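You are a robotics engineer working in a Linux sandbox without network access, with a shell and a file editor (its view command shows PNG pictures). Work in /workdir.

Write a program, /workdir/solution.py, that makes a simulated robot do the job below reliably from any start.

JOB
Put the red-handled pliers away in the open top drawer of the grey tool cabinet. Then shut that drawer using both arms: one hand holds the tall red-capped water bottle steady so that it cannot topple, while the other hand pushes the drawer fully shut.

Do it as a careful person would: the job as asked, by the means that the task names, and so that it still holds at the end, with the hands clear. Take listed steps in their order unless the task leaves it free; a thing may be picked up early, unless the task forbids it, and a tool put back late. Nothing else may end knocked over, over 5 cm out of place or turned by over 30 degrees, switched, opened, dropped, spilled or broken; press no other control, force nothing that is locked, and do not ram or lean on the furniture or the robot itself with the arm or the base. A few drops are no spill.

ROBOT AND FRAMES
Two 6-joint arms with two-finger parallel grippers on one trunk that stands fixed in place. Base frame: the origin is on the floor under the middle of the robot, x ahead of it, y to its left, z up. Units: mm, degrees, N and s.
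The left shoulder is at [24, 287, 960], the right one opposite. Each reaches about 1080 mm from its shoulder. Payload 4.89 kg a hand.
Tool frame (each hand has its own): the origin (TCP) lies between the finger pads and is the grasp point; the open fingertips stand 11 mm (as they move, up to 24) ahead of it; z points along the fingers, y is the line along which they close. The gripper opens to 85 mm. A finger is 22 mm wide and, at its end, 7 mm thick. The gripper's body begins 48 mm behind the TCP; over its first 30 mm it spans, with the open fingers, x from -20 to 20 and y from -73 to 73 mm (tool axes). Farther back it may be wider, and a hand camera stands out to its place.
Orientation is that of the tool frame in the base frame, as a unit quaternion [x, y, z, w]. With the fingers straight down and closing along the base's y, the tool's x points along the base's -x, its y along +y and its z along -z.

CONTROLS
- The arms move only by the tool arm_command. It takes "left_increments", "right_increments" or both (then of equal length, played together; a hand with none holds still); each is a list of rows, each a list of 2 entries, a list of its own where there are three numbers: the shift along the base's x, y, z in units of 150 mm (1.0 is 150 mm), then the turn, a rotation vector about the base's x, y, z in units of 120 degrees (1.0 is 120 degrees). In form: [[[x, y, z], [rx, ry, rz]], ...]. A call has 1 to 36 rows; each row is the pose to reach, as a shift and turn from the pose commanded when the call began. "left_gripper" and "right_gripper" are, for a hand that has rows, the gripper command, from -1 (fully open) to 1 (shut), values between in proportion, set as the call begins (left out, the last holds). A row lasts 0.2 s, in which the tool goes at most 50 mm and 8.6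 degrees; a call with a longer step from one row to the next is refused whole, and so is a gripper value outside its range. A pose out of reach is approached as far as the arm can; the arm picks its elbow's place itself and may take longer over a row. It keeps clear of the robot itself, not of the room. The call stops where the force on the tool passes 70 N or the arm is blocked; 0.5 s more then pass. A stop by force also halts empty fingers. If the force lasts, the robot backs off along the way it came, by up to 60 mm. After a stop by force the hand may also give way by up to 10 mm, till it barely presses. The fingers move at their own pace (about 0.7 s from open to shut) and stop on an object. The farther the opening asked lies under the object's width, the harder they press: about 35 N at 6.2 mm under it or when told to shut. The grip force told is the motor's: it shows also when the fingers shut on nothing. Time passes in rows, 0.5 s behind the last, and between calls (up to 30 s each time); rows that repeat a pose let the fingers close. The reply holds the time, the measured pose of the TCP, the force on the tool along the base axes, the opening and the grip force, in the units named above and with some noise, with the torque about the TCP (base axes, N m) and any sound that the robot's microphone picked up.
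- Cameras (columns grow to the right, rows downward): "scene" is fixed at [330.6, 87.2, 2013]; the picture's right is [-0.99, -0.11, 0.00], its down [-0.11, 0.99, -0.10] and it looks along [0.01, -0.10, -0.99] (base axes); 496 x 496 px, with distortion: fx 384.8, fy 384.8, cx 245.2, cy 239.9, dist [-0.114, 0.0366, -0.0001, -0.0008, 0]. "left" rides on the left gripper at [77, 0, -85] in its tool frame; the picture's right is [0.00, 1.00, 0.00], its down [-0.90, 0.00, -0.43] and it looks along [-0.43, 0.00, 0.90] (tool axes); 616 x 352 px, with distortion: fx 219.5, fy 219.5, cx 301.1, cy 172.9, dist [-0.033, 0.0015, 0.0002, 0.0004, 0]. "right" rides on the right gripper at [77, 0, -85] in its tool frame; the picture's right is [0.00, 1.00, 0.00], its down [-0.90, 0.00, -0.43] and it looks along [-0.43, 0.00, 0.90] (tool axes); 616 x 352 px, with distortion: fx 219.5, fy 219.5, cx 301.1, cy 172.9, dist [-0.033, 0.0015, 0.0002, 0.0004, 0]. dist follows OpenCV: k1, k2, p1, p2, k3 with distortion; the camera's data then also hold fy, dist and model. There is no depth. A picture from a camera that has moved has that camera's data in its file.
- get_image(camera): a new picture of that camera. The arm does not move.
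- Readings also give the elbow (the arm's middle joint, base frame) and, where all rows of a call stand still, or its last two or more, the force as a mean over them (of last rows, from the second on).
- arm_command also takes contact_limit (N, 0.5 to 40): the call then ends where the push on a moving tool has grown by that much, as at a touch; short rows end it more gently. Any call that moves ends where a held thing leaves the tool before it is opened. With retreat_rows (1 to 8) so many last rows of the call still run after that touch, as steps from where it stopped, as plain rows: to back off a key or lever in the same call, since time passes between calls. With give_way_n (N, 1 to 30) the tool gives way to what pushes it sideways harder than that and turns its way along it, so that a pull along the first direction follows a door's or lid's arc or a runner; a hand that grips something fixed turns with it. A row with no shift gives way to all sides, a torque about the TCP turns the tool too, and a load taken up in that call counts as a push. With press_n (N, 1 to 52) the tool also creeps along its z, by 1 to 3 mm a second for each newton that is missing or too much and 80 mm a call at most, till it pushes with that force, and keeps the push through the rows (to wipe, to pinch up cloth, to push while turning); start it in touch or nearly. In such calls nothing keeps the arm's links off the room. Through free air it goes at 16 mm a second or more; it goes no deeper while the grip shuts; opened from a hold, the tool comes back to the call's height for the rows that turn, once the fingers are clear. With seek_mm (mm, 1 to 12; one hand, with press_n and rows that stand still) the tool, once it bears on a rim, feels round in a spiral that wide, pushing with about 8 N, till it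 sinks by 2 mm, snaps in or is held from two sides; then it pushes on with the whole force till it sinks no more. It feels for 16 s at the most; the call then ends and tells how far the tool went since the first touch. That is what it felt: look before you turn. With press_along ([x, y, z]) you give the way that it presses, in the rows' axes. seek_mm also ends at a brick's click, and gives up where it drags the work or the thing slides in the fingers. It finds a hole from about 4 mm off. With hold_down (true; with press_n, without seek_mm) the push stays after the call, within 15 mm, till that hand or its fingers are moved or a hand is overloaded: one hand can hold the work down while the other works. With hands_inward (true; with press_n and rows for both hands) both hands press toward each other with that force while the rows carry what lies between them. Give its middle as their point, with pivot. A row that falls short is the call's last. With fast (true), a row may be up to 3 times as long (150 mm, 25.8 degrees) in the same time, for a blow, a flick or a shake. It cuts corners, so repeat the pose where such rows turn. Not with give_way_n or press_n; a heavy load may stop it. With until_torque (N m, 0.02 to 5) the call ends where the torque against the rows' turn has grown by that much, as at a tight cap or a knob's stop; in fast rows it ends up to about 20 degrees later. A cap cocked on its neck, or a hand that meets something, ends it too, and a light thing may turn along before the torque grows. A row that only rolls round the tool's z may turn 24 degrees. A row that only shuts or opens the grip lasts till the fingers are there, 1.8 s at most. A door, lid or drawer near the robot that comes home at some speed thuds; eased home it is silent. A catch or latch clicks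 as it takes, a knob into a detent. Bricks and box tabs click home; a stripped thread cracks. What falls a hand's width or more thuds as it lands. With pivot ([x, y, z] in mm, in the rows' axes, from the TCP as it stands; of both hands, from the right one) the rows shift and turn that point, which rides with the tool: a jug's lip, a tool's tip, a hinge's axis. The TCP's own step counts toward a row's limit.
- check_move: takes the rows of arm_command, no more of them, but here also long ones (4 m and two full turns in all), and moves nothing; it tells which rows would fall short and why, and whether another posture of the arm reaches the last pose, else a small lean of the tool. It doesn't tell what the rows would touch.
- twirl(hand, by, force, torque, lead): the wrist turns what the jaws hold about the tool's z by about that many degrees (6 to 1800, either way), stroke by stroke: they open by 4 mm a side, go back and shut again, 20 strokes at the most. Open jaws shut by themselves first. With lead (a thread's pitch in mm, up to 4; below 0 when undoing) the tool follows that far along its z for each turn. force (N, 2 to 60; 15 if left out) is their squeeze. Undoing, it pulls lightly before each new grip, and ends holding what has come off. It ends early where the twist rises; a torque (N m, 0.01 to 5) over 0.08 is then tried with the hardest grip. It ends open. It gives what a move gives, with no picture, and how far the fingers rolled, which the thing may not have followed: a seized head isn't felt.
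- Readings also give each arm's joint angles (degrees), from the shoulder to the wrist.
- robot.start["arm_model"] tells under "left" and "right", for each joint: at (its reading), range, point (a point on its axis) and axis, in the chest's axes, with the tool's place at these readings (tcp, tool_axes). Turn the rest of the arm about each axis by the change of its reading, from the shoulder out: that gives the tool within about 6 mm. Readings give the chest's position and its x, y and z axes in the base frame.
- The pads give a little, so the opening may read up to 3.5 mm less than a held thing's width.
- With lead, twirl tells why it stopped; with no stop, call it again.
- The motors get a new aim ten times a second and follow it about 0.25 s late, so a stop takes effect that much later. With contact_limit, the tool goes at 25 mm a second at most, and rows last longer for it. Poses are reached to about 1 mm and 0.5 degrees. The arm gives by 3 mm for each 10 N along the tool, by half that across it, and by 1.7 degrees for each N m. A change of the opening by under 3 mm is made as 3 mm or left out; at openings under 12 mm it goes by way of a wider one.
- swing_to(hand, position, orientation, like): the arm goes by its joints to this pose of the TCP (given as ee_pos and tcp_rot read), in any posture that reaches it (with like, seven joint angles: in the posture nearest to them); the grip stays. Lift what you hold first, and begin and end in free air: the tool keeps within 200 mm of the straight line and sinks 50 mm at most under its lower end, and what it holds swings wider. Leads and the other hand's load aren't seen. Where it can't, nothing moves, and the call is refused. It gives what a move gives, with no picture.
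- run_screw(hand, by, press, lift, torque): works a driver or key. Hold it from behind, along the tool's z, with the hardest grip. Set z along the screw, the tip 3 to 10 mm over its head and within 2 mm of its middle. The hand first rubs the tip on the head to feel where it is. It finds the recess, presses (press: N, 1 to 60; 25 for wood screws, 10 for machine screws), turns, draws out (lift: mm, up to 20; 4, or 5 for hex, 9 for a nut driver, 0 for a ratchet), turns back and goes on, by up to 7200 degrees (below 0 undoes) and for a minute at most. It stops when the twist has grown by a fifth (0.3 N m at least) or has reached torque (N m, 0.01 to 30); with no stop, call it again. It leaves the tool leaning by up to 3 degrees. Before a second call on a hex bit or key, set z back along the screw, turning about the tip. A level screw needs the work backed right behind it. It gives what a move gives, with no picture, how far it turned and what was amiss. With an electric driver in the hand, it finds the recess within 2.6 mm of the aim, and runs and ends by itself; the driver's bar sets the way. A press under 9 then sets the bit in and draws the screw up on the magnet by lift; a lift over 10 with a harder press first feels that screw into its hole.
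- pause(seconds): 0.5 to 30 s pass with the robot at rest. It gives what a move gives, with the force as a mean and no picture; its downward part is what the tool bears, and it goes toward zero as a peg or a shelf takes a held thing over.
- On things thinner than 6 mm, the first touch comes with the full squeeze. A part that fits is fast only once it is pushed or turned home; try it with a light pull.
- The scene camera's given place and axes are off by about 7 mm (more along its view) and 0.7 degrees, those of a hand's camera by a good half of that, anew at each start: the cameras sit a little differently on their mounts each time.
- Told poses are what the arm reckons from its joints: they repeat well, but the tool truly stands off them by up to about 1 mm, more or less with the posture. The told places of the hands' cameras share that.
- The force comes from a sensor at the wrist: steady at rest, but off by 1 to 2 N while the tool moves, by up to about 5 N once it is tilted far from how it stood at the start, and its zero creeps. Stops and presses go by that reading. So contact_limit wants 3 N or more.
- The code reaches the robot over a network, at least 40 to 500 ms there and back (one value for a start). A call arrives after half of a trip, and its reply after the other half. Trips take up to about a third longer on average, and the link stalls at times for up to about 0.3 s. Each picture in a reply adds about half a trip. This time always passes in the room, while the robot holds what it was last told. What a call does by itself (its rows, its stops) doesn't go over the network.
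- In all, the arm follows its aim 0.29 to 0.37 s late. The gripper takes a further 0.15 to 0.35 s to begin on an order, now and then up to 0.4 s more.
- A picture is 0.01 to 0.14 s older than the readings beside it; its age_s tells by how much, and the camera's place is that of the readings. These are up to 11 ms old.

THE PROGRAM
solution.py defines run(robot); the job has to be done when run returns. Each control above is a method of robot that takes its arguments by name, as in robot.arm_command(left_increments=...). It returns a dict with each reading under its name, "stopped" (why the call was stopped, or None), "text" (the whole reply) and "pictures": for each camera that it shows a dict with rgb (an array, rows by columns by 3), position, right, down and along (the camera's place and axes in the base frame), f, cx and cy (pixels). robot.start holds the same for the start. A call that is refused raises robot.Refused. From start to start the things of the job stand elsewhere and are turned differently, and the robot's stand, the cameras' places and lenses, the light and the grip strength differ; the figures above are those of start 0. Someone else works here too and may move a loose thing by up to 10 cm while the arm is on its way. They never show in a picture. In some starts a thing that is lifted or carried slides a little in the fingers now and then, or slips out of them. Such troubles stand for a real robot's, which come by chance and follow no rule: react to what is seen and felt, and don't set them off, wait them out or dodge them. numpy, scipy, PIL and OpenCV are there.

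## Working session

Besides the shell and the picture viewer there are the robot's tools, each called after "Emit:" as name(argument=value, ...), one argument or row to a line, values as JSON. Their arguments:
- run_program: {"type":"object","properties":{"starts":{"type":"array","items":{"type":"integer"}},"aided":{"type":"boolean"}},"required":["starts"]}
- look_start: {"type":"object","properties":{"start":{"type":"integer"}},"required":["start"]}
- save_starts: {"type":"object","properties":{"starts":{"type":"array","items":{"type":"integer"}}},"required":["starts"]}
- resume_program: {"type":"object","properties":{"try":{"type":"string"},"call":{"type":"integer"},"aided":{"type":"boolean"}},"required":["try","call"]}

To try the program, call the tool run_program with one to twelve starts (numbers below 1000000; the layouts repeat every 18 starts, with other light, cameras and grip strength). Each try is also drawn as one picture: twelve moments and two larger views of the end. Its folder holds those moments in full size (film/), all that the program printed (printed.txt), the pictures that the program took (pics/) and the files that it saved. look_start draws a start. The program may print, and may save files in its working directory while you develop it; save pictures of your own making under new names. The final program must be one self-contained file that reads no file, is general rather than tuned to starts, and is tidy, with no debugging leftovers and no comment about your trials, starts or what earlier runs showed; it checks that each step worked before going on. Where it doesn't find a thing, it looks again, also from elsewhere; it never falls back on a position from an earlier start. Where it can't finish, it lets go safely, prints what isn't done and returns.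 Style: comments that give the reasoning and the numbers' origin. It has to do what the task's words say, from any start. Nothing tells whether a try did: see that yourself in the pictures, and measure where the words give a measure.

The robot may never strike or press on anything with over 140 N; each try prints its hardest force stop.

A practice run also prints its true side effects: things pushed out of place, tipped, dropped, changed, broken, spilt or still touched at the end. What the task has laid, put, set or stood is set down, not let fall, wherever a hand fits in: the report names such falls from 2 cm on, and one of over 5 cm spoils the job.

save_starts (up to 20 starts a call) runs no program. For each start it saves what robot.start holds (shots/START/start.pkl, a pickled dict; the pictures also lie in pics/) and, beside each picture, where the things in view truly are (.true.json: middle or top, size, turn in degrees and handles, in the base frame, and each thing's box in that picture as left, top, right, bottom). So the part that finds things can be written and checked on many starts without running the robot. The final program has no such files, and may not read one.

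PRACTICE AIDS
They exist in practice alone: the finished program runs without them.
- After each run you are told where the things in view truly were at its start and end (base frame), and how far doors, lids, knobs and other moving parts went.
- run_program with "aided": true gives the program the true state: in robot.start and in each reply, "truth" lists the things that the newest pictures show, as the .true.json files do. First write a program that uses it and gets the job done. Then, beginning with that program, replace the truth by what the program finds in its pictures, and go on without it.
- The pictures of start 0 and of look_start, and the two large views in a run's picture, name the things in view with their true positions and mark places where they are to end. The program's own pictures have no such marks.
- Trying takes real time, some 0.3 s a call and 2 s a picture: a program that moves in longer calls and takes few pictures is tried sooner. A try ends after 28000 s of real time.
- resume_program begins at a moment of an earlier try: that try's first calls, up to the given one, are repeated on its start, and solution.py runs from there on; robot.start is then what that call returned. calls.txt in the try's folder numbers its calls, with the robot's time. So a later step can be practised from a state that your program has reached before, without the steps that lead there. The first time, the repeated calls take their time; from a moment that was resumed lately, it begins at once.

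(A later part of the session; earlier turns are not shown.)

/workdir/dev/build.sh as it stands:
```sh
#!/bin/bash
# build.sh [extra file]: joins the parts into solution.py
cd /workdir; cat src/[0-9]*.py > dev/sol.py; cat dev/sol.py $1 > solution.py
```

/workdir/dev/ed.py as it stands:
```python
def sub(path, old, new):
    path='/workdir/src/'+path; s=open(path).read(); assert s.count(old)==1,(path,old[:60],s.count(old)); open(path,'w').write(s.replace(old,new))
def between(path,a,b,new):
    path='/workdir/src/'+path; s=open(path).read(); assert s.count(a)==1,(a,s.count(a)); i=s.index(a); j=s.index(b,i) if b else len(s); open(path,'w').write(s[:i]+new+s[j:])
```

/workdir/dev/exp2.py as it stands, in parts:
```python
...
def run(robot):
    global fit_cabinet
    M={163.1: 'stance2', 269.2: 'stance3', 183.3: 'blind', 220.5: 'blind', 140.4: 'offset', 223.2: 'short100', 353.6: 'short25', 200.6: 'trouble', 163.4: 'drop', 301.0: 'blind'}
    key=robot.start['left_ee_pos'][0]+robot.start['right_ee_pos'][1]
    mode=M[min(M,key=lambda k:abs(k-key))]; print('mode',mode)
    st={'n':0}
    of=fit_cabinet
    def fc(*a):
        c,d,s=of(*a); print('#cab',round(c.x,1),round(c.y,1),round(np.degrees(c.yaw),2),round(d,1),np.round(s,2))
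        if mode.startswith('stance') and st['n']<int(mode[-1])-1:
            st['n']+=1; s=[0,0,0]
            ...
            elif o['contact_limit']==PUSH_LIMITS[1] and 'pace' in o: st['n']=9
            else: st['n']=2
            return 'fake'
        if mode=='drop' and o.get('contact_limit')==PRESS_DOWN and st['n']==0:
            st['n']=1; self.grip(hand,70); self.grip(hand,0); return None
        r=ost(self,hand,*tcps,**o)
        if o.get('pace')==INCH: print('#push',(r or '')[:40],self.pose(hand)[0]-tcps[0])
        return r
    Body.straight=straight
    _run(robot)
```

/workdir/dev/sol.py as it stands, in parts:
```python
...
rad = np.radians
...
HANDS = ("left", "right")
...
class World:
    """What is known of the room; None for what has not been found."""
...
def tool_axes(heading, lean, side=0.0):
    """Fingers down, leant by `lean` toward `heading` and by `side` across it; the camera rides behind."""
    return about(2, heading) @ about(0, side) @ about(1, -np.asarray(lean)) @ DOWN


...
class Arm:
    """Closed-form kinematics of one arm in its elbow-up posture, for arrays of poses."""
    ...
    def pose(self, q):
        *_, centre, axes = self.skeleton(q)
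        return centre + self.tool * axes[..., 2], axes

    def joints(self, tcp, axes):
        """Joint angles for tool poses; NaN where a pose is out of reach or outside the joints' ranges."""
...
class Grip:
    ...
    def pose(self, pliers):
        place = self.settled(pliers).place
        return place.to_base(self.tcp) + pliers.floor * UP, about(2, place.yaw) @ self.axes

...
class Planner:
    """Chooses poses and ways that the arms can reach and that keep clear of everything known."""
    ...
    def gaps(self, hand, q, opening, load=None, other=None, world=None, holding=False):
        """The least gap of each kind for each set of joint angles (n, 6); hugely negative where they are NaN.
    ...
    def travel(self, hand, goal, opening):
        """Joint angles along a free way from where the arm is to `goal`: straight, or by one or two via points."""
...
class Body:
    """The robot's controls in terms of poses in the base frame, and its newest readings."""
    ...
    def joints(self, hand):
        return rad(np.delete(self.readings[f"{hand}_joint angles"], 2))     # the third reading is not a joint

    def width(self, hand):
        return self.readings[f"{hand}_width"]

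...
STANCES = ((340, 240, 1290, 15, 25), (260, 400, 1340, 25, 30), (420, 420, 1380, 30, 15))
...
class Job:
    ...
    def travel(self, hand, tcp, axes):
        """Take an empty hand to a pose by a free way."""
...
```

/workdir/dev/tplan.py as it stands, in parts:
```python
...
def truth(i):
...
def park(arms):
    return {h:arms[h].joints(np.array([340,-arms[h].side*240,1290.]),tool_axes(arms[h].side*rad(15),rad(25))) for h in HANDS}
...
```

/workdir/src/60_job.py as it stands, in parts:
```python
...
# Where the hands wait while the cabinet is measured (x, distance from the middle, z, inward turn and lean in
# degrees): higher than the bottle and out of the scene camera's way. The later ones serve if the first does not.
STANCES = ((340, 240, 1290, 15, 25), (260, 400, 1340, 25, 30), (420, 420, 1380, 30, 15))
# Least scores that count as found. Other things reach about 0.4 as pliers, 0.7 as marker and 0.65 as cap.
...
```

Emit:
run_program(
  starts=[8,10,13,16,15,9,11,12,14,17],
)

```text
start 8: the program ran to its end; ended at 12 s after 7 calls; force stops 0; side effects: none; picture: runs/012_start8/film.png
truly, at the start (base frame, mm): pliers middle [876.0, -230.0, 968.0], turned -83.0 degrees; top tool cabinet drawer inside top [619.0, 17.0, 852.0], turned -135.0 degrees; deionized water bottle middle [662.0, -200.0, 1081.0], turned 130.0 degrees; top tool cabinet drawer middle [556.0, 80.0, 872.0], slid to 250.0 (shut 0.0, open 375.0); lid middle [662.0, -200.0, 1195.0], turned 130.0 degrees
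truly, at the end (base frame, mm): pliers middle [876.0, -230.0, 968.0], turned -83.0 degrees; top tool cabinet drawer inside top [619.0, 17.0, 852.0], turned -135.0 degrees; deionized water bottle middle [662.0, -200.0, 1081.0], turned 130.0 degrees; top tool cabinet drawer middle [556.0, 80.0, 872.0], slid to 250.0 (shut 0.0, open 375.0); lid middle [662.0, -200.0, 1195.0], turned 130.0 degrees
truly, parts that move: top tool cabinet drawer slides from 0 (shut) to 375 (open) mm: 250 at the start, 250 to 250 on the way, 250 at the end
mode stance2
#cab 800.5 -166.1 -44.92 250.2 [1.   0.91 0.9 ]
Not done: putting the pliers into the drawer and shutting the drawer, because there is no free way for the left arm.

start 10: the program ran to its end; ended at 13 s after 7 calls; force stops 0; side effects: none; picture: runs/012_start10/film.png
truly, at the start (base frame, mm): pliers middle [910.0, 80.0, 968.0], turned 157.0 degrees; top tool cabinet drawer inside top [626.0, -100.0, 852.0], turned -90.0 degrees; deionized water bottle middle [791.0, -73.0, 1081.0], turned -171.0 degrees; top tool cabinet drawer middle [536.0, -100.0, 872.0], slid to 250.0 (shut 0.0, open 375.0); lid middle [791.0, -73.0, 1195.0], turned -172.0 degrees
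truly, at the end (base frame, mm): pliers middle [910.0, 80.0, 968.0], turned 157.0 degrees; top tool cabinet drawer inside top [626.0, -100.0, 852.0], turned -90.0 degrees; deionized water bottle middle [791.0, -73.0, 1081.0], turned -171.0 degrees; top tool cabinet drawer middle [536.0, -100.0, 872.0], slid to 250.0 (shut 0.0, open 375.0)
truly, parts that move: top tool cabinet drawer slides from 0 (shut) to 375 (open) mm: 250 at the start, 250 to 250 on the way, 250 at the end
mode stance3
#cab 888.7 -103.5 -0.12 251.6 [1.   0.8  0.73]
Not done: putting the pliers into the drawer and shutting the drawer, because there is no free way for the left arm.

start 13: the program ran to its end; ended at 209 s after 80 calls; force stops 0; side effects: none; picture: runs/012_start13/film.png
truly, at the start (base frame, mm): pliers middle [880.0, -120.0, 968.0], turned -98.0 degrees; top tool cabinet drawer inside top [655.0, -19.0, 852.0], turned -135.0 degrees; deionized water bottle middle [580.0, -305.0, 1081.0], turned -132.0 degrees; top tool cabinet drawer middle [591.0, 45.0, 872.0], slid to 250.0 (shut 0.0, open 375.0); lid middle [580.0, -305.0, 1195.0], turned -132.0 degrees
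truly, at the end (base frame, mm): deionized water bottle middle [581.0, -305.0, 1081.0], turned -132.0 degrees; top tool cabinet drawer middle [768.0, -132.0, 872.0], slid to -0.0 (shut 0.0, open 375.0); lid middle [581.0, -305.0, 1195.0], turned -132.0 degrees
truly, parts that move: top tool cabinet drawer slides from 0 (shut) to 375 (open) mm: 250 at the start, 0 to 250 on the way, -0 at the end
mode blind
#cab 839.3 -201.0 -45.11 250.2 [0.69 0.82 0.86]
#pl scene 0.93 882 -168 262 960
#bo left 0.00 None
#pl left 0.35 896 -169 268 960
#bo right 0.88 (579, -301)
#pl right 0.27 880 -164 266 960
#pl right 0.57 881 -167 263 960
#pl right 0.89 880 -167 262 960
#pl right 0.83 880 -171 263 960
#pl right 0.81 879 -166 262 960
#pl right 0.88 544 -10 42 852
#cab 839.3 -201.1 -45.11 250.3 [0.69 0.82 0.85]
#bo left 0.00 None
#bo right 0.89 (579, -301)
#bo right 0.75 (580, -305)
#bo right 0.79 (581, -305)
#push stopped in row 6 (left hand): the force  [-8.2365987   7.76785394 -0.18851382]
#cab 838.5 -200.2 -44.94 14.0 [0.54 0.7  0.74]
#bo left 0.00 None
#bo right 0.89 (579, -301)
Done: the pliers are in the drawer, and it was shut while the bottle was held.

start 16: the program ran to its end; ended at 190 s after 82 calls; force stops 0; side effects: none; picture: runs/012_start16/film.png
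truly, at the start (base frame, mm): pliers middle [799.0, -98.0, 968.0], turned 180.0 degrees; top tool cabinet drawer inside top [655.0, -19.0, 852.0], turned -135.0 degrees; deionized water bottle middle [776.0, -341.0, 1081.0], turned -36.0 degrees; top tool cabinet drawer middle [591.0, 45.0, 872.0], slid to 250.0 (shut 0.0, open 375.0)
truly, at the end (base frame, mm): deionized water bottle middle [777.0, -342.0, 1081.0], turned -36.0 degrees; top tool cabinet drawer middle [768.0, -132.0, 872.0], slid to -0.0 (shut 0.0, open 375.0)
truly, parts that move: top tool cabinet drawer slides from 0 (shut) to 375 (open) mm: 250 at the start, 0 to 250 on the way, -0 at the end
mode blind
#cab 836.9 -204.0 -45.11 249.8 [1.   0.89 0.92]
#pl scene 0.69 750 -111 179 960
#bo left 0.00 None
#pl left 0.54 747 -104 181 960
#bo right 0.35 (771, -336)
#bo right 0.93 (779, -343)
#pl left 0.84 752 -106 179 960
#pl left 0.85 753 -105 178 960
#pl left 0.82 752 -106 179 960
#pl left 0.82 572 -6 219 852
#cab 836.5 -203.9 -45.15 249.9 [1.   0.89 0.94]
#bo left 0.00 None
#bo right 0.39 (768, -335)
#bo right 0.93 (777, -342)
#bo right 0.81 (779, -342)
#bo right 0.84 (779, -341)
#push stopped in row 7 (left hand): the force  [-8.70932447  7.90919536 -0.18851382]
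#cab 836.2 -203.7 -45.01 12.0 [0.86 0.75 0.8 ]
#bo left 0.00 None
#bo right 0.26 (767, -335)
#bo right 0.92 (778, -343)
Done: the pliers are in the drawer, and it was shut while the bottle was held.

start 15: the program ran to its end; ended at 245 s after 105 calls; force stops 0; side effects: none; picture: runs/012_start15/film.png
truly, at the start (base frame, mm): pliers middle [577.0, 188.0, 968.0], turned -14.0 degrees; top tool cabinet drawer inside top [584.0, 18.0, 852.0], turned -45.0 degrees; deionized water bottle middle [911.0, 114.0, 1081.0], turned 89.0 degrees; top tool cabinet drawer middle [521.0, -45.0, 872.0], slid to 250.0 (shut 0.0, open 375.0)
truly, at the end (base frame, mm): deionized water bottle middle [911.0, 114.0, 1081.0], turned 89.0 degrees; top tool cabinet drawer middle [697.0, 132.0, 872.0], slid to -0.0 (shut 0.0, open 375.0)
truly, parts that move: top tool cabinet drawer slides from 0 (shut) to 375 (open) mm: 250 at the start, 0 to 250.2 on the way, -0 at the end
mode blind
#cab 766.9 201.6 44.97 251.3 [0.98 0.91 0.87]
#pl scene 0.66 625 183 346 960
#bo left 0.18 (478, 308)
#pl left 0.94 624 184 346 960
#bo right 0.09 (874, 94)
#bo left 0.42 (498, 275)
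#bo left 0.93 (915, 113)
#pl left 0.97 626 183 346 960
#pl left 0.99 627 183 346 960
#pl left 1.00 627 182 346 960
The pliers slipped out of the fingers and fell; looking for them.
#cab 766.7 201.7 45.01 251.4 [0.98 0.9  0.87]
#pl scene 0.71 447 -57 246 852
#bo left 0.18 (480, 309)
#pl left 0.75 447 -58 247 852
#bo right 0.11 (877, 96)
#pl right 0.86 449 -59 246 852
#bo left 0.14 (575, 383)
#bo left 0.93 (914, 113)
#cab 766.7 202.1 45.0 251.5 [0.98 0.91 0.87]
#bo left 0.18 (479, 309)
#bo right 0.14 (879, 97)
#bo left 0.14 (577, 384)
#bo left 0.92 (915, 113)
#bo left 0.86 (909, 114)
#bo left 0.81 (909, 114)
#push stopped in row 7 (right hand): the force [-7.25256822 -7.75760842 -0.08851382]
#cab 767.0 201.2 44.96 -0.0 [0.84 0.77 0.74]
#bo left 0.16 (477, 306)
#bo right 0.14 (877, 95)
#bo left 0.14 (577, 383)
#bo left 0.92 (914, 113)
Done: the pliers are in the drawer, and it was shut while the bottle was held.

start 9: the program ran to its end; ended at 160 s after 65 calls; force stops 0; side effects: none; picture: runs/012_start9/film.png
truly, at the start (base frame, mm): pliers middle [712.0, -143.0, 968.0], turned 98.0 degrees; top tool cabinet drawer inside top [619.0, -54.0, 852.0], turned -135.0 degrees; deionized water bottle middle [780.0, -444.0, 1081.0], turned 52.0 degrees; top tool cabinet drawer middle [556.0, 10.0, 872.0], slid to 250.0 (shut 0.0, open 375.0); lid middle [780.0, -444.0, 1195.0], turned 52.0 degrees
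truly, at the end (base frame, mm): deionized water bottle middle [780.0, -444.0, 1081.0], turned 52.0 degrees; top tool cabinet drawer middle [733.0, -167.0, 872.0], slid to -0.0 (shut 0.0, open 375.0)
truly, parts that move: top tool cabinet drawer slides from 0 (shut) to 375 (open) mm: 250 at the start, 0 to 250 on the way, -0 at the end; second tool cabinet drawer slides from 0 (shut) to 375 (open) mm: 0 at the start, 0 to 0 on the way, 0 at the end; third tool cabinet drawer slides from 0 (shut) to 375 (open) mm: 0 at the start, 0 to 0 on the way, 0 at the end
mode offset
#cab 803.7 -237.9 -45.13 250.0 [0.97 0.88 0.87]
#pl scene 0.70 698 -99 98 960
#pl right 0.91 698 -98 98 960
#pl right 0.91 698 -98 98 960
#pl right 0.89 700 -98 97 960
#pl right 0.87 600 33 57 852
#cab 803.8 -238.2 -45.15 250.2 [0.97 0.88 0.89]
#bo right 0.78 (779, -443)
#cab 803.1 -238.3 -45.2 250.2 [0.97 0.88 0.89]
#bo right 0.75 (779, -443)
#bo right 0.77 (779, -443)
#push stopped in row 6 (left hand): the force  [-8.85484125  8.4313799   0.21148618]
#cab 804.0 -238.1 -45.17 14.0 [0.83 0.75 0.78]
Done: the pliers are in the drawer, and it was shut while the bottle was held.

start 11: the program ran to its end; ended at 201 s after 95 calls; force stops 0; side effects: none; picture: runs/012_start11/film.png
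truly, at the start (base frame, mm): pliers middle [587.0, 208.0, 968.0], turned -107.0 degrees; top tool cabinet drawer inside top [426.0, 0.0, 852.0], turned -90.0 degrees; deionized water bottle middle [750.0, -279.0, 1081.0], turned 42.0 degrees; top tool cabinet drawer middle [336.0, 0.0, 872.0], slid to 250.0 (shut 0.0, open 375.0); lid middle [750.0, -279.0, 1195.0], turned 42.0 degrees; marker pen middle [750.0, 67.0, 969.0], turned 90.0 degrees
truly, at the end (base frame, mm): deionized water bottle middle [751.0, -279.0, 1081.0], turned 41.0 degrees; top tool cabinet drawer middle [586.0, 0.0, 872.0], slid to -0.0 (shut 0.0, open 375.0); lid middle [751.0, -279.0, 1195.0], turned 41.0 degrees
truly, parts that move: top tool cabinet drawer slides from 0 (shut) to 375 (open) mm: 250 at the start, 0 to 250 on the way, -0 at the end
mode short100
#cab 687.4 0.0 -0.16 249.8 [0.96 0.83 0.77]
#pl scene 0.74 586 158 253 960
#pl left 0.82 583 161 252 960
#pl left 0.89 654 94 293 960
#cab 687.1 0.2 -0.15 249.9 [0.96 0.82 0.77]
#pl scene 0.74 656 94 292 960
#pl left 0.92 652 95 292 960
#pl left 0.96 651 95 292 960
#pl left 0.98 651 94 292 960
#pl left 0.98 372 -5 282 852
#cab 687.1 0.5 -0.12 249.9 [0.96 0.81 0.77]
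#bo right 0.81 (750, -279)
#bo right 0.81 (750, -279)
#cab 686.9 0.5 -0.1 101.8 [0.96 0.9  0.73]
#bo right 0.82 (750, -279)
#bo right 0.82 (750, -279)
#push stopped in row 7 (left hand): the force  [-12.736626    -0.10679778   0.11148618]
#cab 687.2 0.4 -0.09 16.0 [0.81 0.75 0.62]
Done: the pliers are in the drawer, and it was shut while the bottle was held.

start 12: the program ran to its end; ended at 189 s after 84 calls; force stops 0; side effects: none; picture: runs/012_start12/film.png
truly, at the start (base frame, mm): pliers middle [851.0, 139.0, 968.0], turned 96.0 degrees; top tool cabinet drawer inside top [626.0, 100.0, 852.0], turned -90.0 degrees; deionized water bottle middle [762.0, -119.0, 1081.0], turned 146.0 degrees; top tool cabinet drawer middle [536.0, 100.0, 872.0], slid to 250.0 (shut 0.0, open 375.0); lid middle [762.0, -119.0, 1195.0], turned 146.0 degrees
truly, at the end (base frame, mm): deionized water bottle middle [763.0, -120.0, 1081.0], turned 146.0 degrees; top tool cabinet drawer middle [786.0, 100.0, 872.0], slid to -0.0 (shut 0.0, open 375.0); lid middle [763.0, -120.0, 1195.0], turned 146.0 degrees
truly, parts that move: top tool cabinet drawer slides from 0 (shut) to 375 (open) mm: 250 at the start, 0 to 250 on the way, -0 at the end; second tool cabinet drawer slides from 0 (shut) to 375 (open) mm: 0 at the start, 0 to 0 on the way, 0 at the end; third tool cabinet drawer slides from 0 (shut) to 375 (open) mm: 0 at the start, 0 to 0 on the way, 0 at the end; fourth tool cabinet drawer slides from 0 (shut) to 375 (open) mm: 0 at the start, 0 to 0 on the way, 0 at the end
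mode short25
#cab 886.9 99.3 -0.1 250.6 [0.97 0.84 0.79]
#pl scene 0.75 839 183 96 960
#pl left 0.91 838 185 96 960
#pl left 0.91 839 185 96 960
#pl left 0.89 837 185 96 960
#pl left 0.80 555 147 96 852
#cab 886.9 99.3 -0.11 250.4 [0.97 0.84 0.85]
#bo right 0.78 (764, -120)
#bo right 0.80 (763, -120)
#cab 886.5 98.5 -0.14 30.0 [0.83 0.71 0.7 ]
#bo right 0.76 (764, -121)
#bo right 0.81 (764, -120)
#push stopped in row 6 (left hand): the force  [-12.35152306  -0.67994927  -0.48851382]
#cab 886.8 99.1 -0.12 20.0 [0.82 0.7  0.69]
Done: the pliers are in the drawer, and it was shut while the bottle was held.

start 14: the program ran to its end; ended at 136 s after 63 calls; force stops 0; side effects: none; picture: runs/012_start14/film.png
truly, at the start (base frame, mm): pliers middle [938.0, -58.0, 968.0], turned -6.0 degrees; top tool cabinet drawer inside top [655.0, -19.0, 852.0], turned -135.0 degrees; deionized water bottle middle [788.0, -306.0, 1081.0], turned 103.0 degrees; top tool cabinet drawer middle [591.0, 45.0, 872.0], slid to 250.0 (shut 0.0, open 375.0)
truly, at the end (base frame, mm): pliers middle [748.0, -51.0, 860.0], turned 39.0 degrees; deionized water bottle middle [788.0, -306.0, 1081.0], turned 103.0 degrees; top tool cabinet drawer middle [695.0, -59.0, 872.0], slid to 103.3 (shut 0.0, open 375.0)
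truly, parts that move: top tool cabinet drawer slides from 0 (shut) to 375 (open) mm: 250 at the start, 103.3 to 250 on the way, 103.3 at the end; second tool cabinet drawer slides from 0 (shut) to 375 (open) mm: 0 at the start, 0 to 0 on the way, 0 at the end; third tool cabinet drawer slides from 0 (shut) to 375 (open) mm: 0 at the start, 0 to 0 on the way, 0 at the end; fourth tool cabinet drawer slides from 0 (shut) to 375 (open) mm: 0 at the start, 0 to 0 on the way, 0 at the end
mode trouble
#cab 836.3 -203.3 -45.0 249.0 [0.99 0.87 0.91]
#pl scene 0.80 983 -60 -5 960
#pl left 0.90 988 -53 -5 960
#pl left 0.82 932 -94 -32 960
#cab 836.4 -203.3 -45.0 249.3 [0.99 0.89 0.9 ]
#pl scene 0.79 929 -100 -31 960
#pl left 0.97 931 -95 -32 960
#pl left 0.96 932 -95 -32 960
#pl left 0.94 939 -99 -31 960
#pl left 0.95 676 88 38 852
#cab 836.4 -203.4 -44.96 248.9 [0.99 0.88 0.91]
#bo right 0.79 (788, -307)
#bo right 0.81 (788, -307)
Not done: shutting the drawer, because test.

start 17: the program ran to its end; ended at 154 s after 66 calls; force stops 0; side effects: none; picture: runs/012_start17/film.png
truly, at the start (base frame, mm): pliers middle [691.0, 89.0, 968.0], turned -92.0 degrees; top tool cabinet drawer inside top [426.0, -100.0, 852.0], turned -90.0 degrees; deionized water bottle middle [674.0, -158.0, 1081.0], turned -179.0 degrees; top tool cabinet drawer middle [336.0, -100.0, 872.0], slid to 250.0 (shut 0.0, open 375.0); lid middle [674.0, -158.0, 1195.0], turned -179.0 degrees; marker pen middle [750.0, 31.0, 969.0], turned 90.0 degrees
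truly, at the end (base frame, mm): deionized water bottle middle [674.0, -158.0, 1081.0], turned -179.0 degrees; top tool cabinet drawer middle [586.0, -100.0, 872.0], slid to -0.0 (shut 0.0, open 375.0); lid middle [674.0, -158.0, 1195.0], turned -179.0 degrees
truly, parts that move: top tool cabinet drawer slides from 0 (shut) to 375 (open) mm: 250 at the start, 0 to 250 on the way, -0 at the end; second tool cabinet drawer slides from 0 (shut) to 375 (open) mm: 0 at the start, 0 to 0 on the way, 0 at the end; third tool cabinet drawer slides from 0 (shut) to 375 (open) mm: 0 at the start, 0 to 0 on the way, 0 at the end; fourth tool cabinet drawer slides from 0 (shut) to 375 (open) mm: 0 at the start, 0 to 0 on the way, 0 at the end
mode drop
#cab 687.2 -100.3 0.04 250.0 [0.98 0.81 0.64]
#pl scene 0.56 699 41 268 960
#pl left 0.94 697 42 268 960
#pl left 0.95 697 39 268 960
#pl left 0.88 698 42 268 960
The pliers slipped out of the fingers and fell; looking for them.
#cab 686.8 -100.3 -0.02 250.1 [0.98 0.81 0.79]
#pl scene 0.73 359 -105 262 852
#pl left 0.64 355 -103 264 852
#cab 687.0 -100.4 -0.0 250.1 [0.98 0.82 0.76]
#bo right 0.79 (673, -158)
#bo right 0.80 (674, -158)
#push stopped in row 6 (left hand): the force  [-1.28220045e+01 -1.04133960e-02 -1.00000000e-01]
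#cab 687.0 -100.1 -0.02 -0.0 [0.84 0.79 0.63]
Done: the pliers are in the drawer, and it was shut while the bottle was held.
```

```bash
cd /workdir/dev; ./build.sh; grep -n "left the tool" ../runs/012_start15/calls.txt | cut -c1-400; sed -n 30,44p ../runs/012_start15/calls.txt | cut -c1-200; cat > tstance.py <<'EOF'
from tplan import *
for i in (8,10,3):
  s,w,pl=truth(i); arms={h:Arm(h,s) for h in HANDS}
  for W in (World(),w):
    Q=park(arms); P=Planner(arms,W,lambda h:Q[h])
    for st in STANCES[1:]+STANCES[:1]:
        x,y,z,turn,lean=st
        for h in HANDS:
            side=arms[h].side; g=arms[h].joints(np.array([x,-side*y,z],float),tool_axes(side*rad(turn),rad(lean)))
            try: P.travel(h,g,85); r='ok'; Q[h]=g
            except Trouble: r='NOWAY'
            if i==8 or r!='ok': print(i,st,h,np.degrees(g).round(),P.gaps(h,g[None],85)[0].round(),r)
EOF
python3 tstance.py
```

```text
30 73.5 s arm_command
31 74.7 s arm_command
32 76.0 s arm_command
33 77.6 s arm_command
34 79.5 s arm_command
35 80.7 s arm_command
36 82.5 s arm_command
37 87.0 s arm_command
38 88.6 s arm_command
39 89.8 s arm_command
40 90.2 s get_image
41 90.7 s get_image
42 91.3 s get_image
43 96.3 s arm_command
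44 96.6 s get_image
8 (260, 400, 1340, 25, 30) left [nan nan nan nan nan nan] [-1000. -1000. -1000. -1000. -1000.] NOWAY
8 (260, 400, 1340, 25, 30) right [nan nan nan nan nan nan] [-1000. -1000. -1000. -1000. -1000.] NOWAY
8 (420, 420, 1380, 30, 15) left [-32. -18.  71.  60.  77. -61.] [1000. 1000.  163. 1000.   27.] ok
8 (420, 420, 1380, 30, 15) right [-32. -18.  71.  60.  77. -61.] [1000. 1000.  163. 1000.   27.] ok
8 (340, 240, 1290, 15, 25) left [  6. -36. 101.  90.  86.  -8.] [1000. 1000.   73. 1000.   95.] ok
8 (340, 240, 1290, 15, 25) right [  6. -36. 101.  90.  86.  -8.] [1000. 1000.   73. 1000.   95.] ok
8 (260, 400, 1340, 25, 30) left [nan nan nan nan nan nan] [-1000. -1000. -1000. -1000. -1000.] NOWAY
8 (260, 400, 1340, 25, 30) right [nan nan nan nan nan nan] [-1000. -1000. -1000. -1000. -1000.] NOWAY
8 (420, 420, 1380, 30, 15) left [-32. -18.  71.  60.  77. -61.] [557. 207. 605. 823.  27.] ok
8 (420, 420, 1380, 30, 15) right [-32. -18.  71.  60.  77. -61.] [420. 148. 337. 693.  27.] ok
8 (340, 240, 1290, 15, 25) left [  6. -36. 101.  90.  86.  -8.] [445. 262. 493. 742.  95.] ok
8 (340, 240, 1290, 15, 25) right [  6. -36. 101.  90.  86.  -8.] [324. 225. 301. 658.  95.] ok
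10 (260, 400, 1340, 25, 30) left [nan nan nan nan nan nan] [-1000. -1000. -1000. -1000. -1000.] NOWAY
10 (260, 400, 1340, 25, 30) right [nan nan nan nan nan nan] [-1000. -1000. -1000. -1000. -1000.] NOWAY
10 (260, 400, 1340, 25, 30) left [nan nan nan nan nan nan] [-1000. -1000. -1000. -1000. -1000.] NOWAY
10 (260, 400, 1340, 25, 30) right [nan nan nan nan nan nan] [-1000. -1000. -1000. -1000. -1000.] NOWAY
3 (260, 400, 1340, 25, 30) left [nan nan nan nan nan nan] [-1000. -1000. -1000. -1000. -1000.] NOWAY
3 (260, 400, 1340, 25, 30) right [nan nan nan nan nan nan] [-1000. -1000. -1000. -1000. -1000.] NOWAY
3 (260, 400, 1340, 25, 30) left [nan nan nan nan nan nan] [-1000. -1000. -1000. -1000. -1000.] NOWAY
3 (260, 400, 1340, 25, 30) right [nan nan nan nan nan nan] [-1000. -1000. -1000. -1000. -1000.] NOWAY
```

```bash
cd /workdir/dev; cat > tstance2.py <<'EOF'
from tplan import *
for st in [(340,240,1290,15,25),(400,420,1290,25,25),(380,440,1300,25,20),(330,460,1290,30,15),(420,330,1380,20,20),(440,400,1360,25,20),(420,220,1350,10,25),(300,300,1290,20,15)]:
    G=[]
    for i in range(18):
        s,w,pl=truth(i); arms={h:Arm(h,s) for h in HANDS}; x,y,z,turn,lean=st
        Q={h:arms[h].joints(np.array([x,-arms[h].side*y,z],float),tool_axes(arms[h].side*rad(turn),rad(lean))) for h in HANDS}
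        for W in (w,World()):
            P=Planner(arms,W,lambda h:Q[h]); G+=[P.gaps(h,Q[h][None],85)[0] for h in HANDS]
    print(st,np.degrees(Q['left']).round(),np.min(G,0).round())
EOF
python3 tstance2.py
```

```text
(340, 240, 1290, 15, 25) [  6. -36. 101.  90.  86.  -8.] [318.  52.  73. 476.  94.]
(400, 420, 1290, 25, 25) [-42. -34.  97.  73.  67. -65.] [320. -33.  73. 404. -49.]
(380, 440, 1300, 25, 20) [-45. -32.  92.  67.  71. -69.] [335. -33.  83. 426. -41.]
(330, 460, 1290, 30, 15) [-54. -35.  92.  58.  75. -84.] [339. -33.  73. 446. -35.]
(420, 330, 1380, 20, 20) [-15. -22.  77.  71.  79. -34.] [408.  12. 163. 471.  31.]
(440, 400, 1360, 25, 20) [-29. -21.  79.  70.  74. -52.] [388. -18. 143. 437.  13.]
(420, 220, 1350, 10, 25) [ 10. -22.  86.  89.  90.   0.] [377.  52. 133. 478.  95.]
(300, 300, 1290, 20, 15) [-12. -39.  96.  70.  82. -31.] [328.  20.  73. 487.  15.]
```

```bash
cd /workdir/dev; sed -i 's/^for st in .*/for st in [(330,160,1300,0,15),(340,170,1290,5,20),(460,240,1290,25,15),(460,200,1390,20,15),(380,190,1290,30,15),(300,200,1300,5,25)]:/' tstance2.py; python3 tstance2.py
```

```text
(330, 160, 1300, 0, 15) [ 28. -21.  88.  80.  97.  27.] [337.  52.  83. 512.  95.]
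(340, 170, 1290, 5, 20) [ 26. -25.  94.  88.  97.  19.] [323.  52.  73. 501.  95.]
(460, 240, 1290, 25, 15) [  3. -16.  86.  85.  84. -21.] [318.  52.  73. 399.  74.]
(460, 200, 1390, 20, 15) [10. -7. 64. 71. 88. -9.] [418.  52. 173. 494.  80.]
(380, 190, 1290, 30, 15) [ 13. -22.  90.  83.  86. -16.] [318.  52.  73. 461.  95.]
(300, 200, 1300, 5, 25) [ 25. -33.  99.  89.  98.  18.] [335.  52.  83. 529.  95.]
```

```bash
cd /workdir/dev; sed -n 14,42p ../runs/012_start15/calls.txt | cut -c1-100 | tr '\n' ';'; python3 - <<'EOF'
from ed import *
sub('60_job.py','STANCES = ((340, 240, 1290, 15, 25), (260, 400, 1340, 25, 30), (420, 420, 1380, 30, 15))','STANCES = ((340, 240, 1290, 15, 25), (330, 160, 1300, 0, 15), (460, 240, 1350, 25, 15))')
sub('60_job.py','''# degrees): higher than the bottle and out of the scene camera's way. The later ones serve if the first does not.''','''# degrees): higher than the bottle, out of the scene camera's way, and near the middle, which keeps the elbows off a
# wall that is not yet known. The later ones serve if the first does not.''')
EOF
python3 - <<'EOF'
s=open('/workdir/dev/exp2.py').read()
s=s.replace("183.3: 'blind'","183.3: 'stance2'").replace("301.0: 'blind'","301.0: 'stance3'")
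s=s.replace("    Body.straight=straight\n","""    Body.straight=straight
    oc=Body.command
    def cm(self,hand,rows,**o):
        r=oc(self,hand,rows,**o)
        if r and 'force on the tool' not in r: print('#stop',r[:70],self.pose(hand)[0].round(),self.width(hand))
        return r
    Body.command=cm
""")
open('/workdir/dev/exp2.py','w').write(s)
EOF
./build.sh dev/exp2.py; python3 tstance.py | grep -c NOWAY
```

```text
14 36.9 s arm_command;15 37.3 s get_image;16 40.8 s arm_command;17 41.2 s get_image;18 45.4 s arm_command;19 49.6 s arm_command;20 50.0 s get_image;21 50.5 s get_image;22 55.9 s arm_command;23 56.2 s get_image;24 56.8 s get_image;25 61.5 s arm_command;26 64.1 s arm_command;27 65.3 s arm_command;28 65.7 s get_image;29 69.5 s arm_command;30 73.5 s arm_command;31 74.7 s arm_command;32 76.0 s arm_command;33 77.6 s arm_command;34 79.5 s arm_command;35 80.7 s arm_command;36 82.5 s arm_command;37 87.0 s arm_command;38 88.6 s arm_command;39 89.8 s arm_command;40 90.2 s get_image;41 90.7 s get_image;42 91.3 s get_image;0
```

Emit:
run_program(
  starts=[8,10,13,15],
)

```text
start 8: the program ran to its end; ended at 175 s after 76 calls; force stops 0; side effects: none; picture: runs/013_start8/film.png
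truly, at the start (base frame, mm): pliers middle [876.0, -230.0, 968.0], turned -83.0 degrees; top tool cabinet drawer inside top [619.0, 17.0, 852.0], turned -135.0 degrees; deionized water bottle middle [662.0, -200.0, 1081.0], turned 130.0 degrees; top tool cabinet drawer middle [556.0, 80.0, 872.0], slid to 250.0 (shut 0.0, open 375.0); lid middle [662.0, -200.0, 1195.0], turned 130.0 degrees
truly, at the end (base frame, mm): deionized water bottle middle [662.0, -200.0, 1081.0], turned 130.0 degrees; top tool cabinet drawer middle [733.0, -96.0, 872.0], slid to -0.0 (shut 0.0, open 375.0); lid middle [662.0, -200.0, 1195.0], turned 130.0 degrees
truly, parts that move: top tool cabinet drawer slides from 0 (shut) to 375 (open) mm: 250 at the start, 0 to 250 on the way, -0 at the end; second tool cabinet drawer slides from 0 (shut) to 375 (open) mm: 0 at the start, 0 to 0 on the way, 0 at the end; third tool cabinet drawer slides from 0 (shut) to 375 (open) mm: 0 at the start, 0 to 0 on the way, 0 at the end
mode stance2
#cab 800.7 -166.1 -45.01 250.2 [1.   0.92 0.91]
#cab 801.0 -165.5 -44.81 250.0 [1.   0.88 0.8 ]
#pl scene 0.78 888 -276 277 960
#pl right 0.97 889 -276 278 960
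#pl right 0.94 819 -236 247 960
#cab 800.8 -166.3 -44.98 250.2 [1.   0.9  0.92]
#pl scene 0.78 819 -237 247 960
#pl right 0.91 819 -235 247 960
#pl right 0.92 819 -238 247 960
#pl right 0.87 819 -241 248 960
#pl right 0.94 557 64 237 852
#cab 800.6 -166.0 -44.98 249.9 [1.   0.89 0.85]
#bo right 0.82 (664, -198)
#bo right 0.84 (665, -198)
#push stopped in row 8 (left hand): the force  [-6.57539008  6.25924863 -0.48851382]
#cab 799.9 -165.4 -44.86 18.0 [0.86 0.77 0.77]
Done: the pliers are in the drawer, and it was shut while the bottle was held.

start 10: the program ran to its end; ended at 148 s after 69 calls; force stops 0; side effects: none; picture: runs/013_start10/film.png
truly, at the start (base frame, mm): pliers middle [910.0, 80.0, 968.0], turned 157.0 degrees; top tool cabinet drawer inside top [626.0, -100.0, 852.0], turned -90.0 degrees; deionized water bottle middle [791.0, -73.0, 1081.0], turned -171.0 degrees; top tool cabinet drawer middle [536.0, -100.0, 872.0], slid to 250.0 (shut 0.0, open 375.0); lid middle [791.0, -73.0, 1195.0], turned -172.0 degrees
truly, at the end (base frame, mm): deionized water bottle middle [792.0, -74.0, 1081.0], turned -172.0 degrees; top tool cabinet drawer middle [786.0, -100.0, 872.0], slid to -0.0 (shut 0.0, open 375.0)
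truly, parts that move: top tool cabinet drawer slides from 0 (shut) to 375 (open) mm: 250 at the start, -0 to 250 on the way, -0 at the end; second tool cabinet drawer slides from 0 (shut) to 375 (open) mm: 0 at the start, 0 to 0 on the way, 0 at the end; third tool cabinet drawer slides from 0 (shut) to 375 (open) mm: 0 at the start, 0 to 0 on the way, 0 at the end; fourth tool cabinet drawer slides from 0 (shut) to 375 (open) mm: 0 at the start, 0 to 0 on the way, 0 at the end
mode stance3
#cab 889.0 -103.6 -0.19 251.8 [1.   0.8  0.73]
#cab 887.9 -104.3 -0.31 252.0 [1.   0.89 0.71]
#cab 887.6 -103.8 -0.26 251.1 [1.   0.8  0.84]
#pl scene 0.84 867 87 157 960
#pl left 0.92 864 91 157 960
#pl left 0.92 864 92 157 960
#pl left 0.90 862 92 158 960
#pl left 0.87 549 63 106 852
#cab 888.5 -103.7 -0.16 251.6 [1.   0.79 0.72]
#bo right 0.73 (790, -78)
#bo right 0.82 (790, -76)
#push stopped in row 5 (left hand): the force  [-1.44346939e+01 -1.01353470e-01  1.14861814e-02]
#cab 888.6 -104.2 -0.17 20.0 [0.86 0.67 0.58]
Done: the pliers are in the drawer, and it was shut while the bottle was held.

start 13: the program ran to its end; ended at 162 s after 65 calls; force stops 0; side effects: none; picture: runs/013_start13/film.png
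truly, at the start (base frame, mm): pliers middle [880.0, -120.0, 968.0], turned -98.0 degrees; top tool cabinet drawer inside top [655.0, -19.0, 852.0], turned -135.0 degrees; deionized water bottle middle [580.0, -305.0, 1081.0], turned -132.0 degrees; top tool cabinet drawer middle [591.0, 45.0, 872.0], slid to 250.0 (shut 0.0, open 375.0); lid middle [580.0, -305.0, 1195.0], turned -132.0 degrees
truly, at the end (base frame, mm): deionized water bottle middle [581.0, -305.0, 1081.0], turned -132.0 degrees; top tool cabinet drawer middle [768.0, -132.0, 872.0], slid to -0.0 (shut 0.0, open 375.0); lid middle [581.0, -305.0, 1195.0], turned -132.0 degrees
truly, parts that move: top tool cabinet drawer slides from 0 (shut) to 375 (open) mm: 250 at the start, 0 to 250 on the way, -0 at the end; second tool cabinet drawer slides from 0 (shut) to 375 (open) mm: 0 at the start, 0 to 0 on the way, 0 at the end; third tool cabinet drawer slides from 0 (shut) to 375 (open) mm: 0 at the start, 0 to 0 on the way, 0 at the end
mode stance2
#cab 839.4 -201.2 -45.09 250.2 [0.69 0.83 0.89]
#cab 838.0 -201.1 -45.03 250.2 [0.69 0.85 0.82]
#pl scene 0.93 880 -168 262 960
#pl right 0.89 881 -168 263 960
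#pl right 0.81 881 -170 263 960
#pl right 0.81 879 -169 262 960
#pl right 0.86 552 -23 23 852
#cab 839.2 -200.8 -45.13 250.2 [0.69 0.82 0.84]
#bo right 0.77 (580, -304)
#bo right 0.80 (581, -305)
#push stopped in row 6 (left hand): the force  [-7.76744226  7.88886941 -0.38851382]
#cab 838.7 -200.1 -44.89 14.0 [0.54 0.69 0.79]
Done: the pliers are in the drawer, and it was shut while the bottle was held.

start 15: the program ran to its end; ended at 160 s after 69 calls; force stops 0; side effects: none; picture: runs/013_start15/film.png
truly, at the start (base frame, mm): pliers middle [577.0, 188.0, 968.0], turned -14.0 degrees; top tool cabinet drawer inside top [584.0, 18.0, 852.0], turned -45.0 degrees; deionized water bottle middle [911.0, 114.0, 1081.0], turned 89.0 degrees; top tool cabinet drawer middle [521.0, -45.0, 872.0], slid to 250.0 (shut 0.0, open 375.0)
truly, at the end (base frame, mm): deionized water bottle middle [912.0, 113.0, 1081.0], turned 88.0 degrees; top tool cabinet drawer middle [697.0, 132.0, 872.0], slid to -0.0 (shut 0.0, open 375.0)
truly, parts that move: top tool cabinet drawer slides from 0 (shut) to 375 (open) mm: 250 at the start, 0 to 250 on the way, -0 at the end; second tool cabinet drawer slides from 0 (shut) to 375 (open) mm: 0 at the start, 0 to 0 on the way, 0 at the end; third tool cabinet drawer slides from 0 (shut) to 375 (open) mm: 0 at the start, 0 to 0 on the way, 0 at the end
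mode stance3
#cab 766.8 201.7 44.98 251.2 [0.98 0.91 0.85]
#cab 767.0 201.8 45.0 250.3 [0.97 0.85 0.88]
#cab 767.1 200.6 44.87 251.4 [0.88 0.89 0.86]
#pl scene 0.66 625 183 346 960
#pl left 0.98 627 183 346 960
#pl left 0.99 627 183 346 960
#pl left 0.99 627 182 346 960
#pl left 0.98 546 -28 326 852
#cab 766.8 201.9 45.0 251.2 [0.98 0.91 0.87]
#bo left 0.85 (909, 114)
#bo left 0.83 (910, 113)
#push stopped in row 7 (right hand): the force [-7.05989426 -7.7147775  -0.18851382]
#cab 767.2 201.8 45.02 -0.0 [0.84 0.77 0.73]
Done: the pliers are in the drawer, and it was shut while the bottle was held.
```

```bash
cd /workdir; ls runs/013_start13/pics | grep scene.png | tr '\n' ' '; ls shots | tr '\n' ' '; python3 - <<'EOF'
import cv2,glob,numpy as np
f=sorted(glob.glob('/workdir/runs/013_start13/pics/*scene.png')); g=sorted(glob.glob('/workdir/runs/012_start17/pics/*scene.png'))
cv2.imwrite('/workdir/tmp/v.png',np.hstack([cv2.resize(cv2.imread(x),(496,496)) for x in (f[1],f[-1],g[1])]))
EOF
```

```text
000_scene.png 006_scene.png 012_scene.png 017_scene.png 021_scene.png 047_scene.png 057_scene.png 082_scene.png 0 1 10 11 12 13 14 15 16 17 2 3 4 5 6 7 8 9 
```

View /workdir/tmp/v.png

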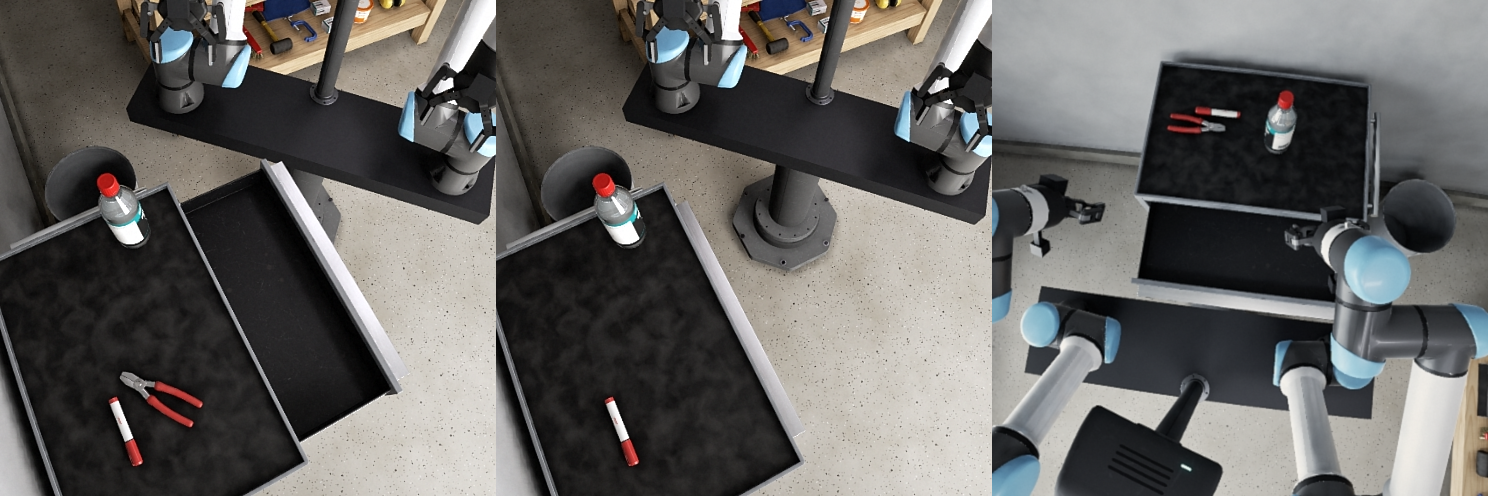

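Emit:
save_starts(
  starts=[200,201,202,203,204,205,206,207,208,209,210,211,212,213,214,215,216,217,218,219],
)

```text
shots/200: start.pkl, pics/000_scene.true.json, pics/000_right.true.json, pics/000_left.true.json
shots/201: start.pkl, pics/000_scene.true.json, pics/000_right.true.json, pics/000_left.true.json
shots/202: start.pkl, pics/000_scene.true.json, pics/000_right.true.json, pics/000_left.true.json
shots/203: start.pkl, pics/000_scene.true.json, pics/000_right.true.json, pics/000_left.true.json
shots/204: start.pkl, pics/000_scene.true.json, pics/000_right.true.json, pics/000_left.true.json
shots/205: start.pkl, pics/000_scene.true.json, pics/000_right.true.json, pics/000_left.true.json
shots/206: start.pkl, pics/000_scene.true.json, pics/000_right.true.json, pics/000_left.true.json
shots/207: start.pkl, pics/000_scene.true.json, pics/000_right.true.json, pics/000_left.true.json
shots/208: start.pkl, pics/000_scene.true.json, pics/000_right.true.json, pics/000_left.true.json
shots/209: start.pkl, pics/000_scene.true.json, pics/000_right.true.json, pics/000_left.true.json
shots/210: start.pkl, pics/000_scene.true.json, pics/000_right.true.json, pics/000_left.true.json
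shots/211: start.pkl, pics/000_scene.true.json, pics/000_right.true.json, pics/000_left.true.json
shots/212: start.pkl, pics/000_scene.true.json, pics/000_right.true.json, pics/000_left.true.json
shots/213: start.pkl, pics/000_scene.true.json, pics/000_right.true.json, pics/000_left.true.json
shots/214: start.pkl, pics/000_scene.true.json, pics/000_right.true.json, pics/000_left.true.json
shots/215: start.pkl, pics/000_scene.true.json, pics/000_right.true.json, pics/000_left.true.json
shots/216: start.pkl, pics/000_scene.true.json, pics/000_right.true.json, pics/000_left.true.json
shots/217: start.pkl, pics/000_scene.true.json, pics/000_right.true.json, pics/000_left.true.json
shots/218: start.pkl, pics/000_scene.true.json, pics/000_right.true.json, pics/000_left.true.json
shots/219: start.pkl, pics/000_scene.true.json, pics/000_right.true.json, pics/000_left.true.json
```

Emit:
save_starts(
  starts=[220,221,222,223,224,225,226,227,228,229,230,231,232,233,234,235,236,237,238,239],
)

```text
shots/220: start.pkl, pics/000_scene.true.json, pics/000_right.true.json, pics/000_left.true.json
shots/221: start.pkl, pics/000_scene.true.json, pics/000_right.true.json, pics/000_left.true.json
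shots/222: start.pkl, pics/000_scene.true.json, pics/000_right.true.json, pics/000_left.true.json
shots/223: start.pkl, pics/000_scene.true.json, pics/000_right.true.json, pics/000_left.true.json
shots/224: start.pkl, pics/000_scene.true.json, pics/000_right.true.json, pics/000_left.true.json
shots/225: start.pkl, pics/000_scene.true.json, pics/000_right.true.json, pics/000_left.true.json
shots/226: start.pkl, pics/000_scene.true.json, pics/000_right.true.json, pics/000_left.true.json
shots/227: start.pkl, pics/000_scene.true.json, pics/000_right.true.json, pics/000_left.true.json
shots/228: start.pkl, pics/000_scene.true.json, pics/000_right.true.json, pics/000_left.true.json
shots/229: start.pkl, pics/000_scene.true.json, pics/000_right.true.json, pics/000_left.true.json
shots/230: start.pkl, pics/000_scene.true.json, pics/000_right.true.json, pics/000_left.true.json
shots/231: start.pkl, pics/000_scene.true.json, pics/000_right.true.json, pics/000_left.true.json
shots/232: start.pkl, pics/000_scene.true.json, pics/000_right.true.json, pics/000_left.true.json
shots/233: start.pkl, pics/000_scene.true.json, pics/000_right.true.json, pics/000_left.true.json
shots/234: start.pkl, pics/000_scene.true.json, pics/000_right.true.json, pics/000_left.true.json
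shots/235: start.pkl, pics/000_scene.true.json, pics/000_right.true.json, pics/000_left.true.json
shots/236: start.pkl, pics/000_scene.true.json, pics/000_right.true.json, pics/000_left.true.json
shots/237: start.pkl, pics/000_scene.true.json, pics/000_right.true.json, pics/000_left.true.json
shots/238: start.pkl, pics/000_scene.true.json, pics/000_right.true.json, pics/000_left.true.json
shots/239: start.pkl, pics/000_scene.true.json, pics/000_right.true.json, pics/000_left.true.json
```

Emit:
save_starts(
  starts=[240,241,242,243,244,245,246,247,248,249,250,251,252,253,254,255,256,257,258,259],
)

```text
shots/240: start.pkl, pics/000_scene.true.json, pics/000_right.true.json, pics/000_left.true.json
shots/241: start.pkl, pics/000_scene.true.json, pics/000_right.true.json, pics/000_left.true.json
shots/242: start.pkl, pics/000_scene.true.json, pics/000_right.true.json, pics/000_left.true.json
shots/243: start.pkl, pics/000_scene.true.json, pics/000_right.true.json, pics/000_left.true.json
shots/244: start.pkl, pics/000_scene.true.json, pics/000_right.true.json, pics/000_left.true.json
shots/245: start.pkl, pics/000_scene.true.json, pics/000_right.true.json, pics/000_left.true.json
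shots/246: start.pkl, pics/000_scene.true.json, pics/000_right.true.json, pics/000_left.true.json
shots/247: start.pkl, pics/000_scene.true.json, pics/000_right.true.json, pics/000_left.true.json
shots/248: start.pkl, pics/000_scene.true.json, pics/000_right.true.json, pics/000_left.true.json
shots/249: start.pkl, pics/000_scene.true.json, pics/000_right.true.json, pics/000_left.true.json
shots/250: start.pkl, pics/000_scene.true.json, pics/000_right.true.json, pics/000_left.true.json
shots/251: start.pkl, pics/000_scene.true.json, pics/000_right.true.json, pics/000_left.true.json
shots/252: start.pkl, pics/000_scene.true.json, pics/000_right.true.json, pics/000_left.true.json
shots/253: start.pkl, pics/000_scene.true.json, pics/000_right.true.json, pics/000_left.true.json
shots/254: start.pkl, pics/000_scene.true.json, pics/000_right.true.json, pics/000_left.true.json
shots/255: start.pkl, pics/000_scene.true.json, pics/000_right.true.json, pics/000_left.true.json
shots/256: start.pkl, pics/000_scene.true.json, pics/000_right.true.json, pics/000_left.true.json
shots/257: start.pkl, pics/000_scene.true.json, pics/000_right.true.json, pics/000_left.true.json
shots/258: start.pkl, pics/000_scene.true.json, pics/000_right.true.json, pics/000_left.true.json
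shots/259: start.pkl, pics/000_scene.true.json, pics/000_right.true.json, pics/000_left.true.json
```

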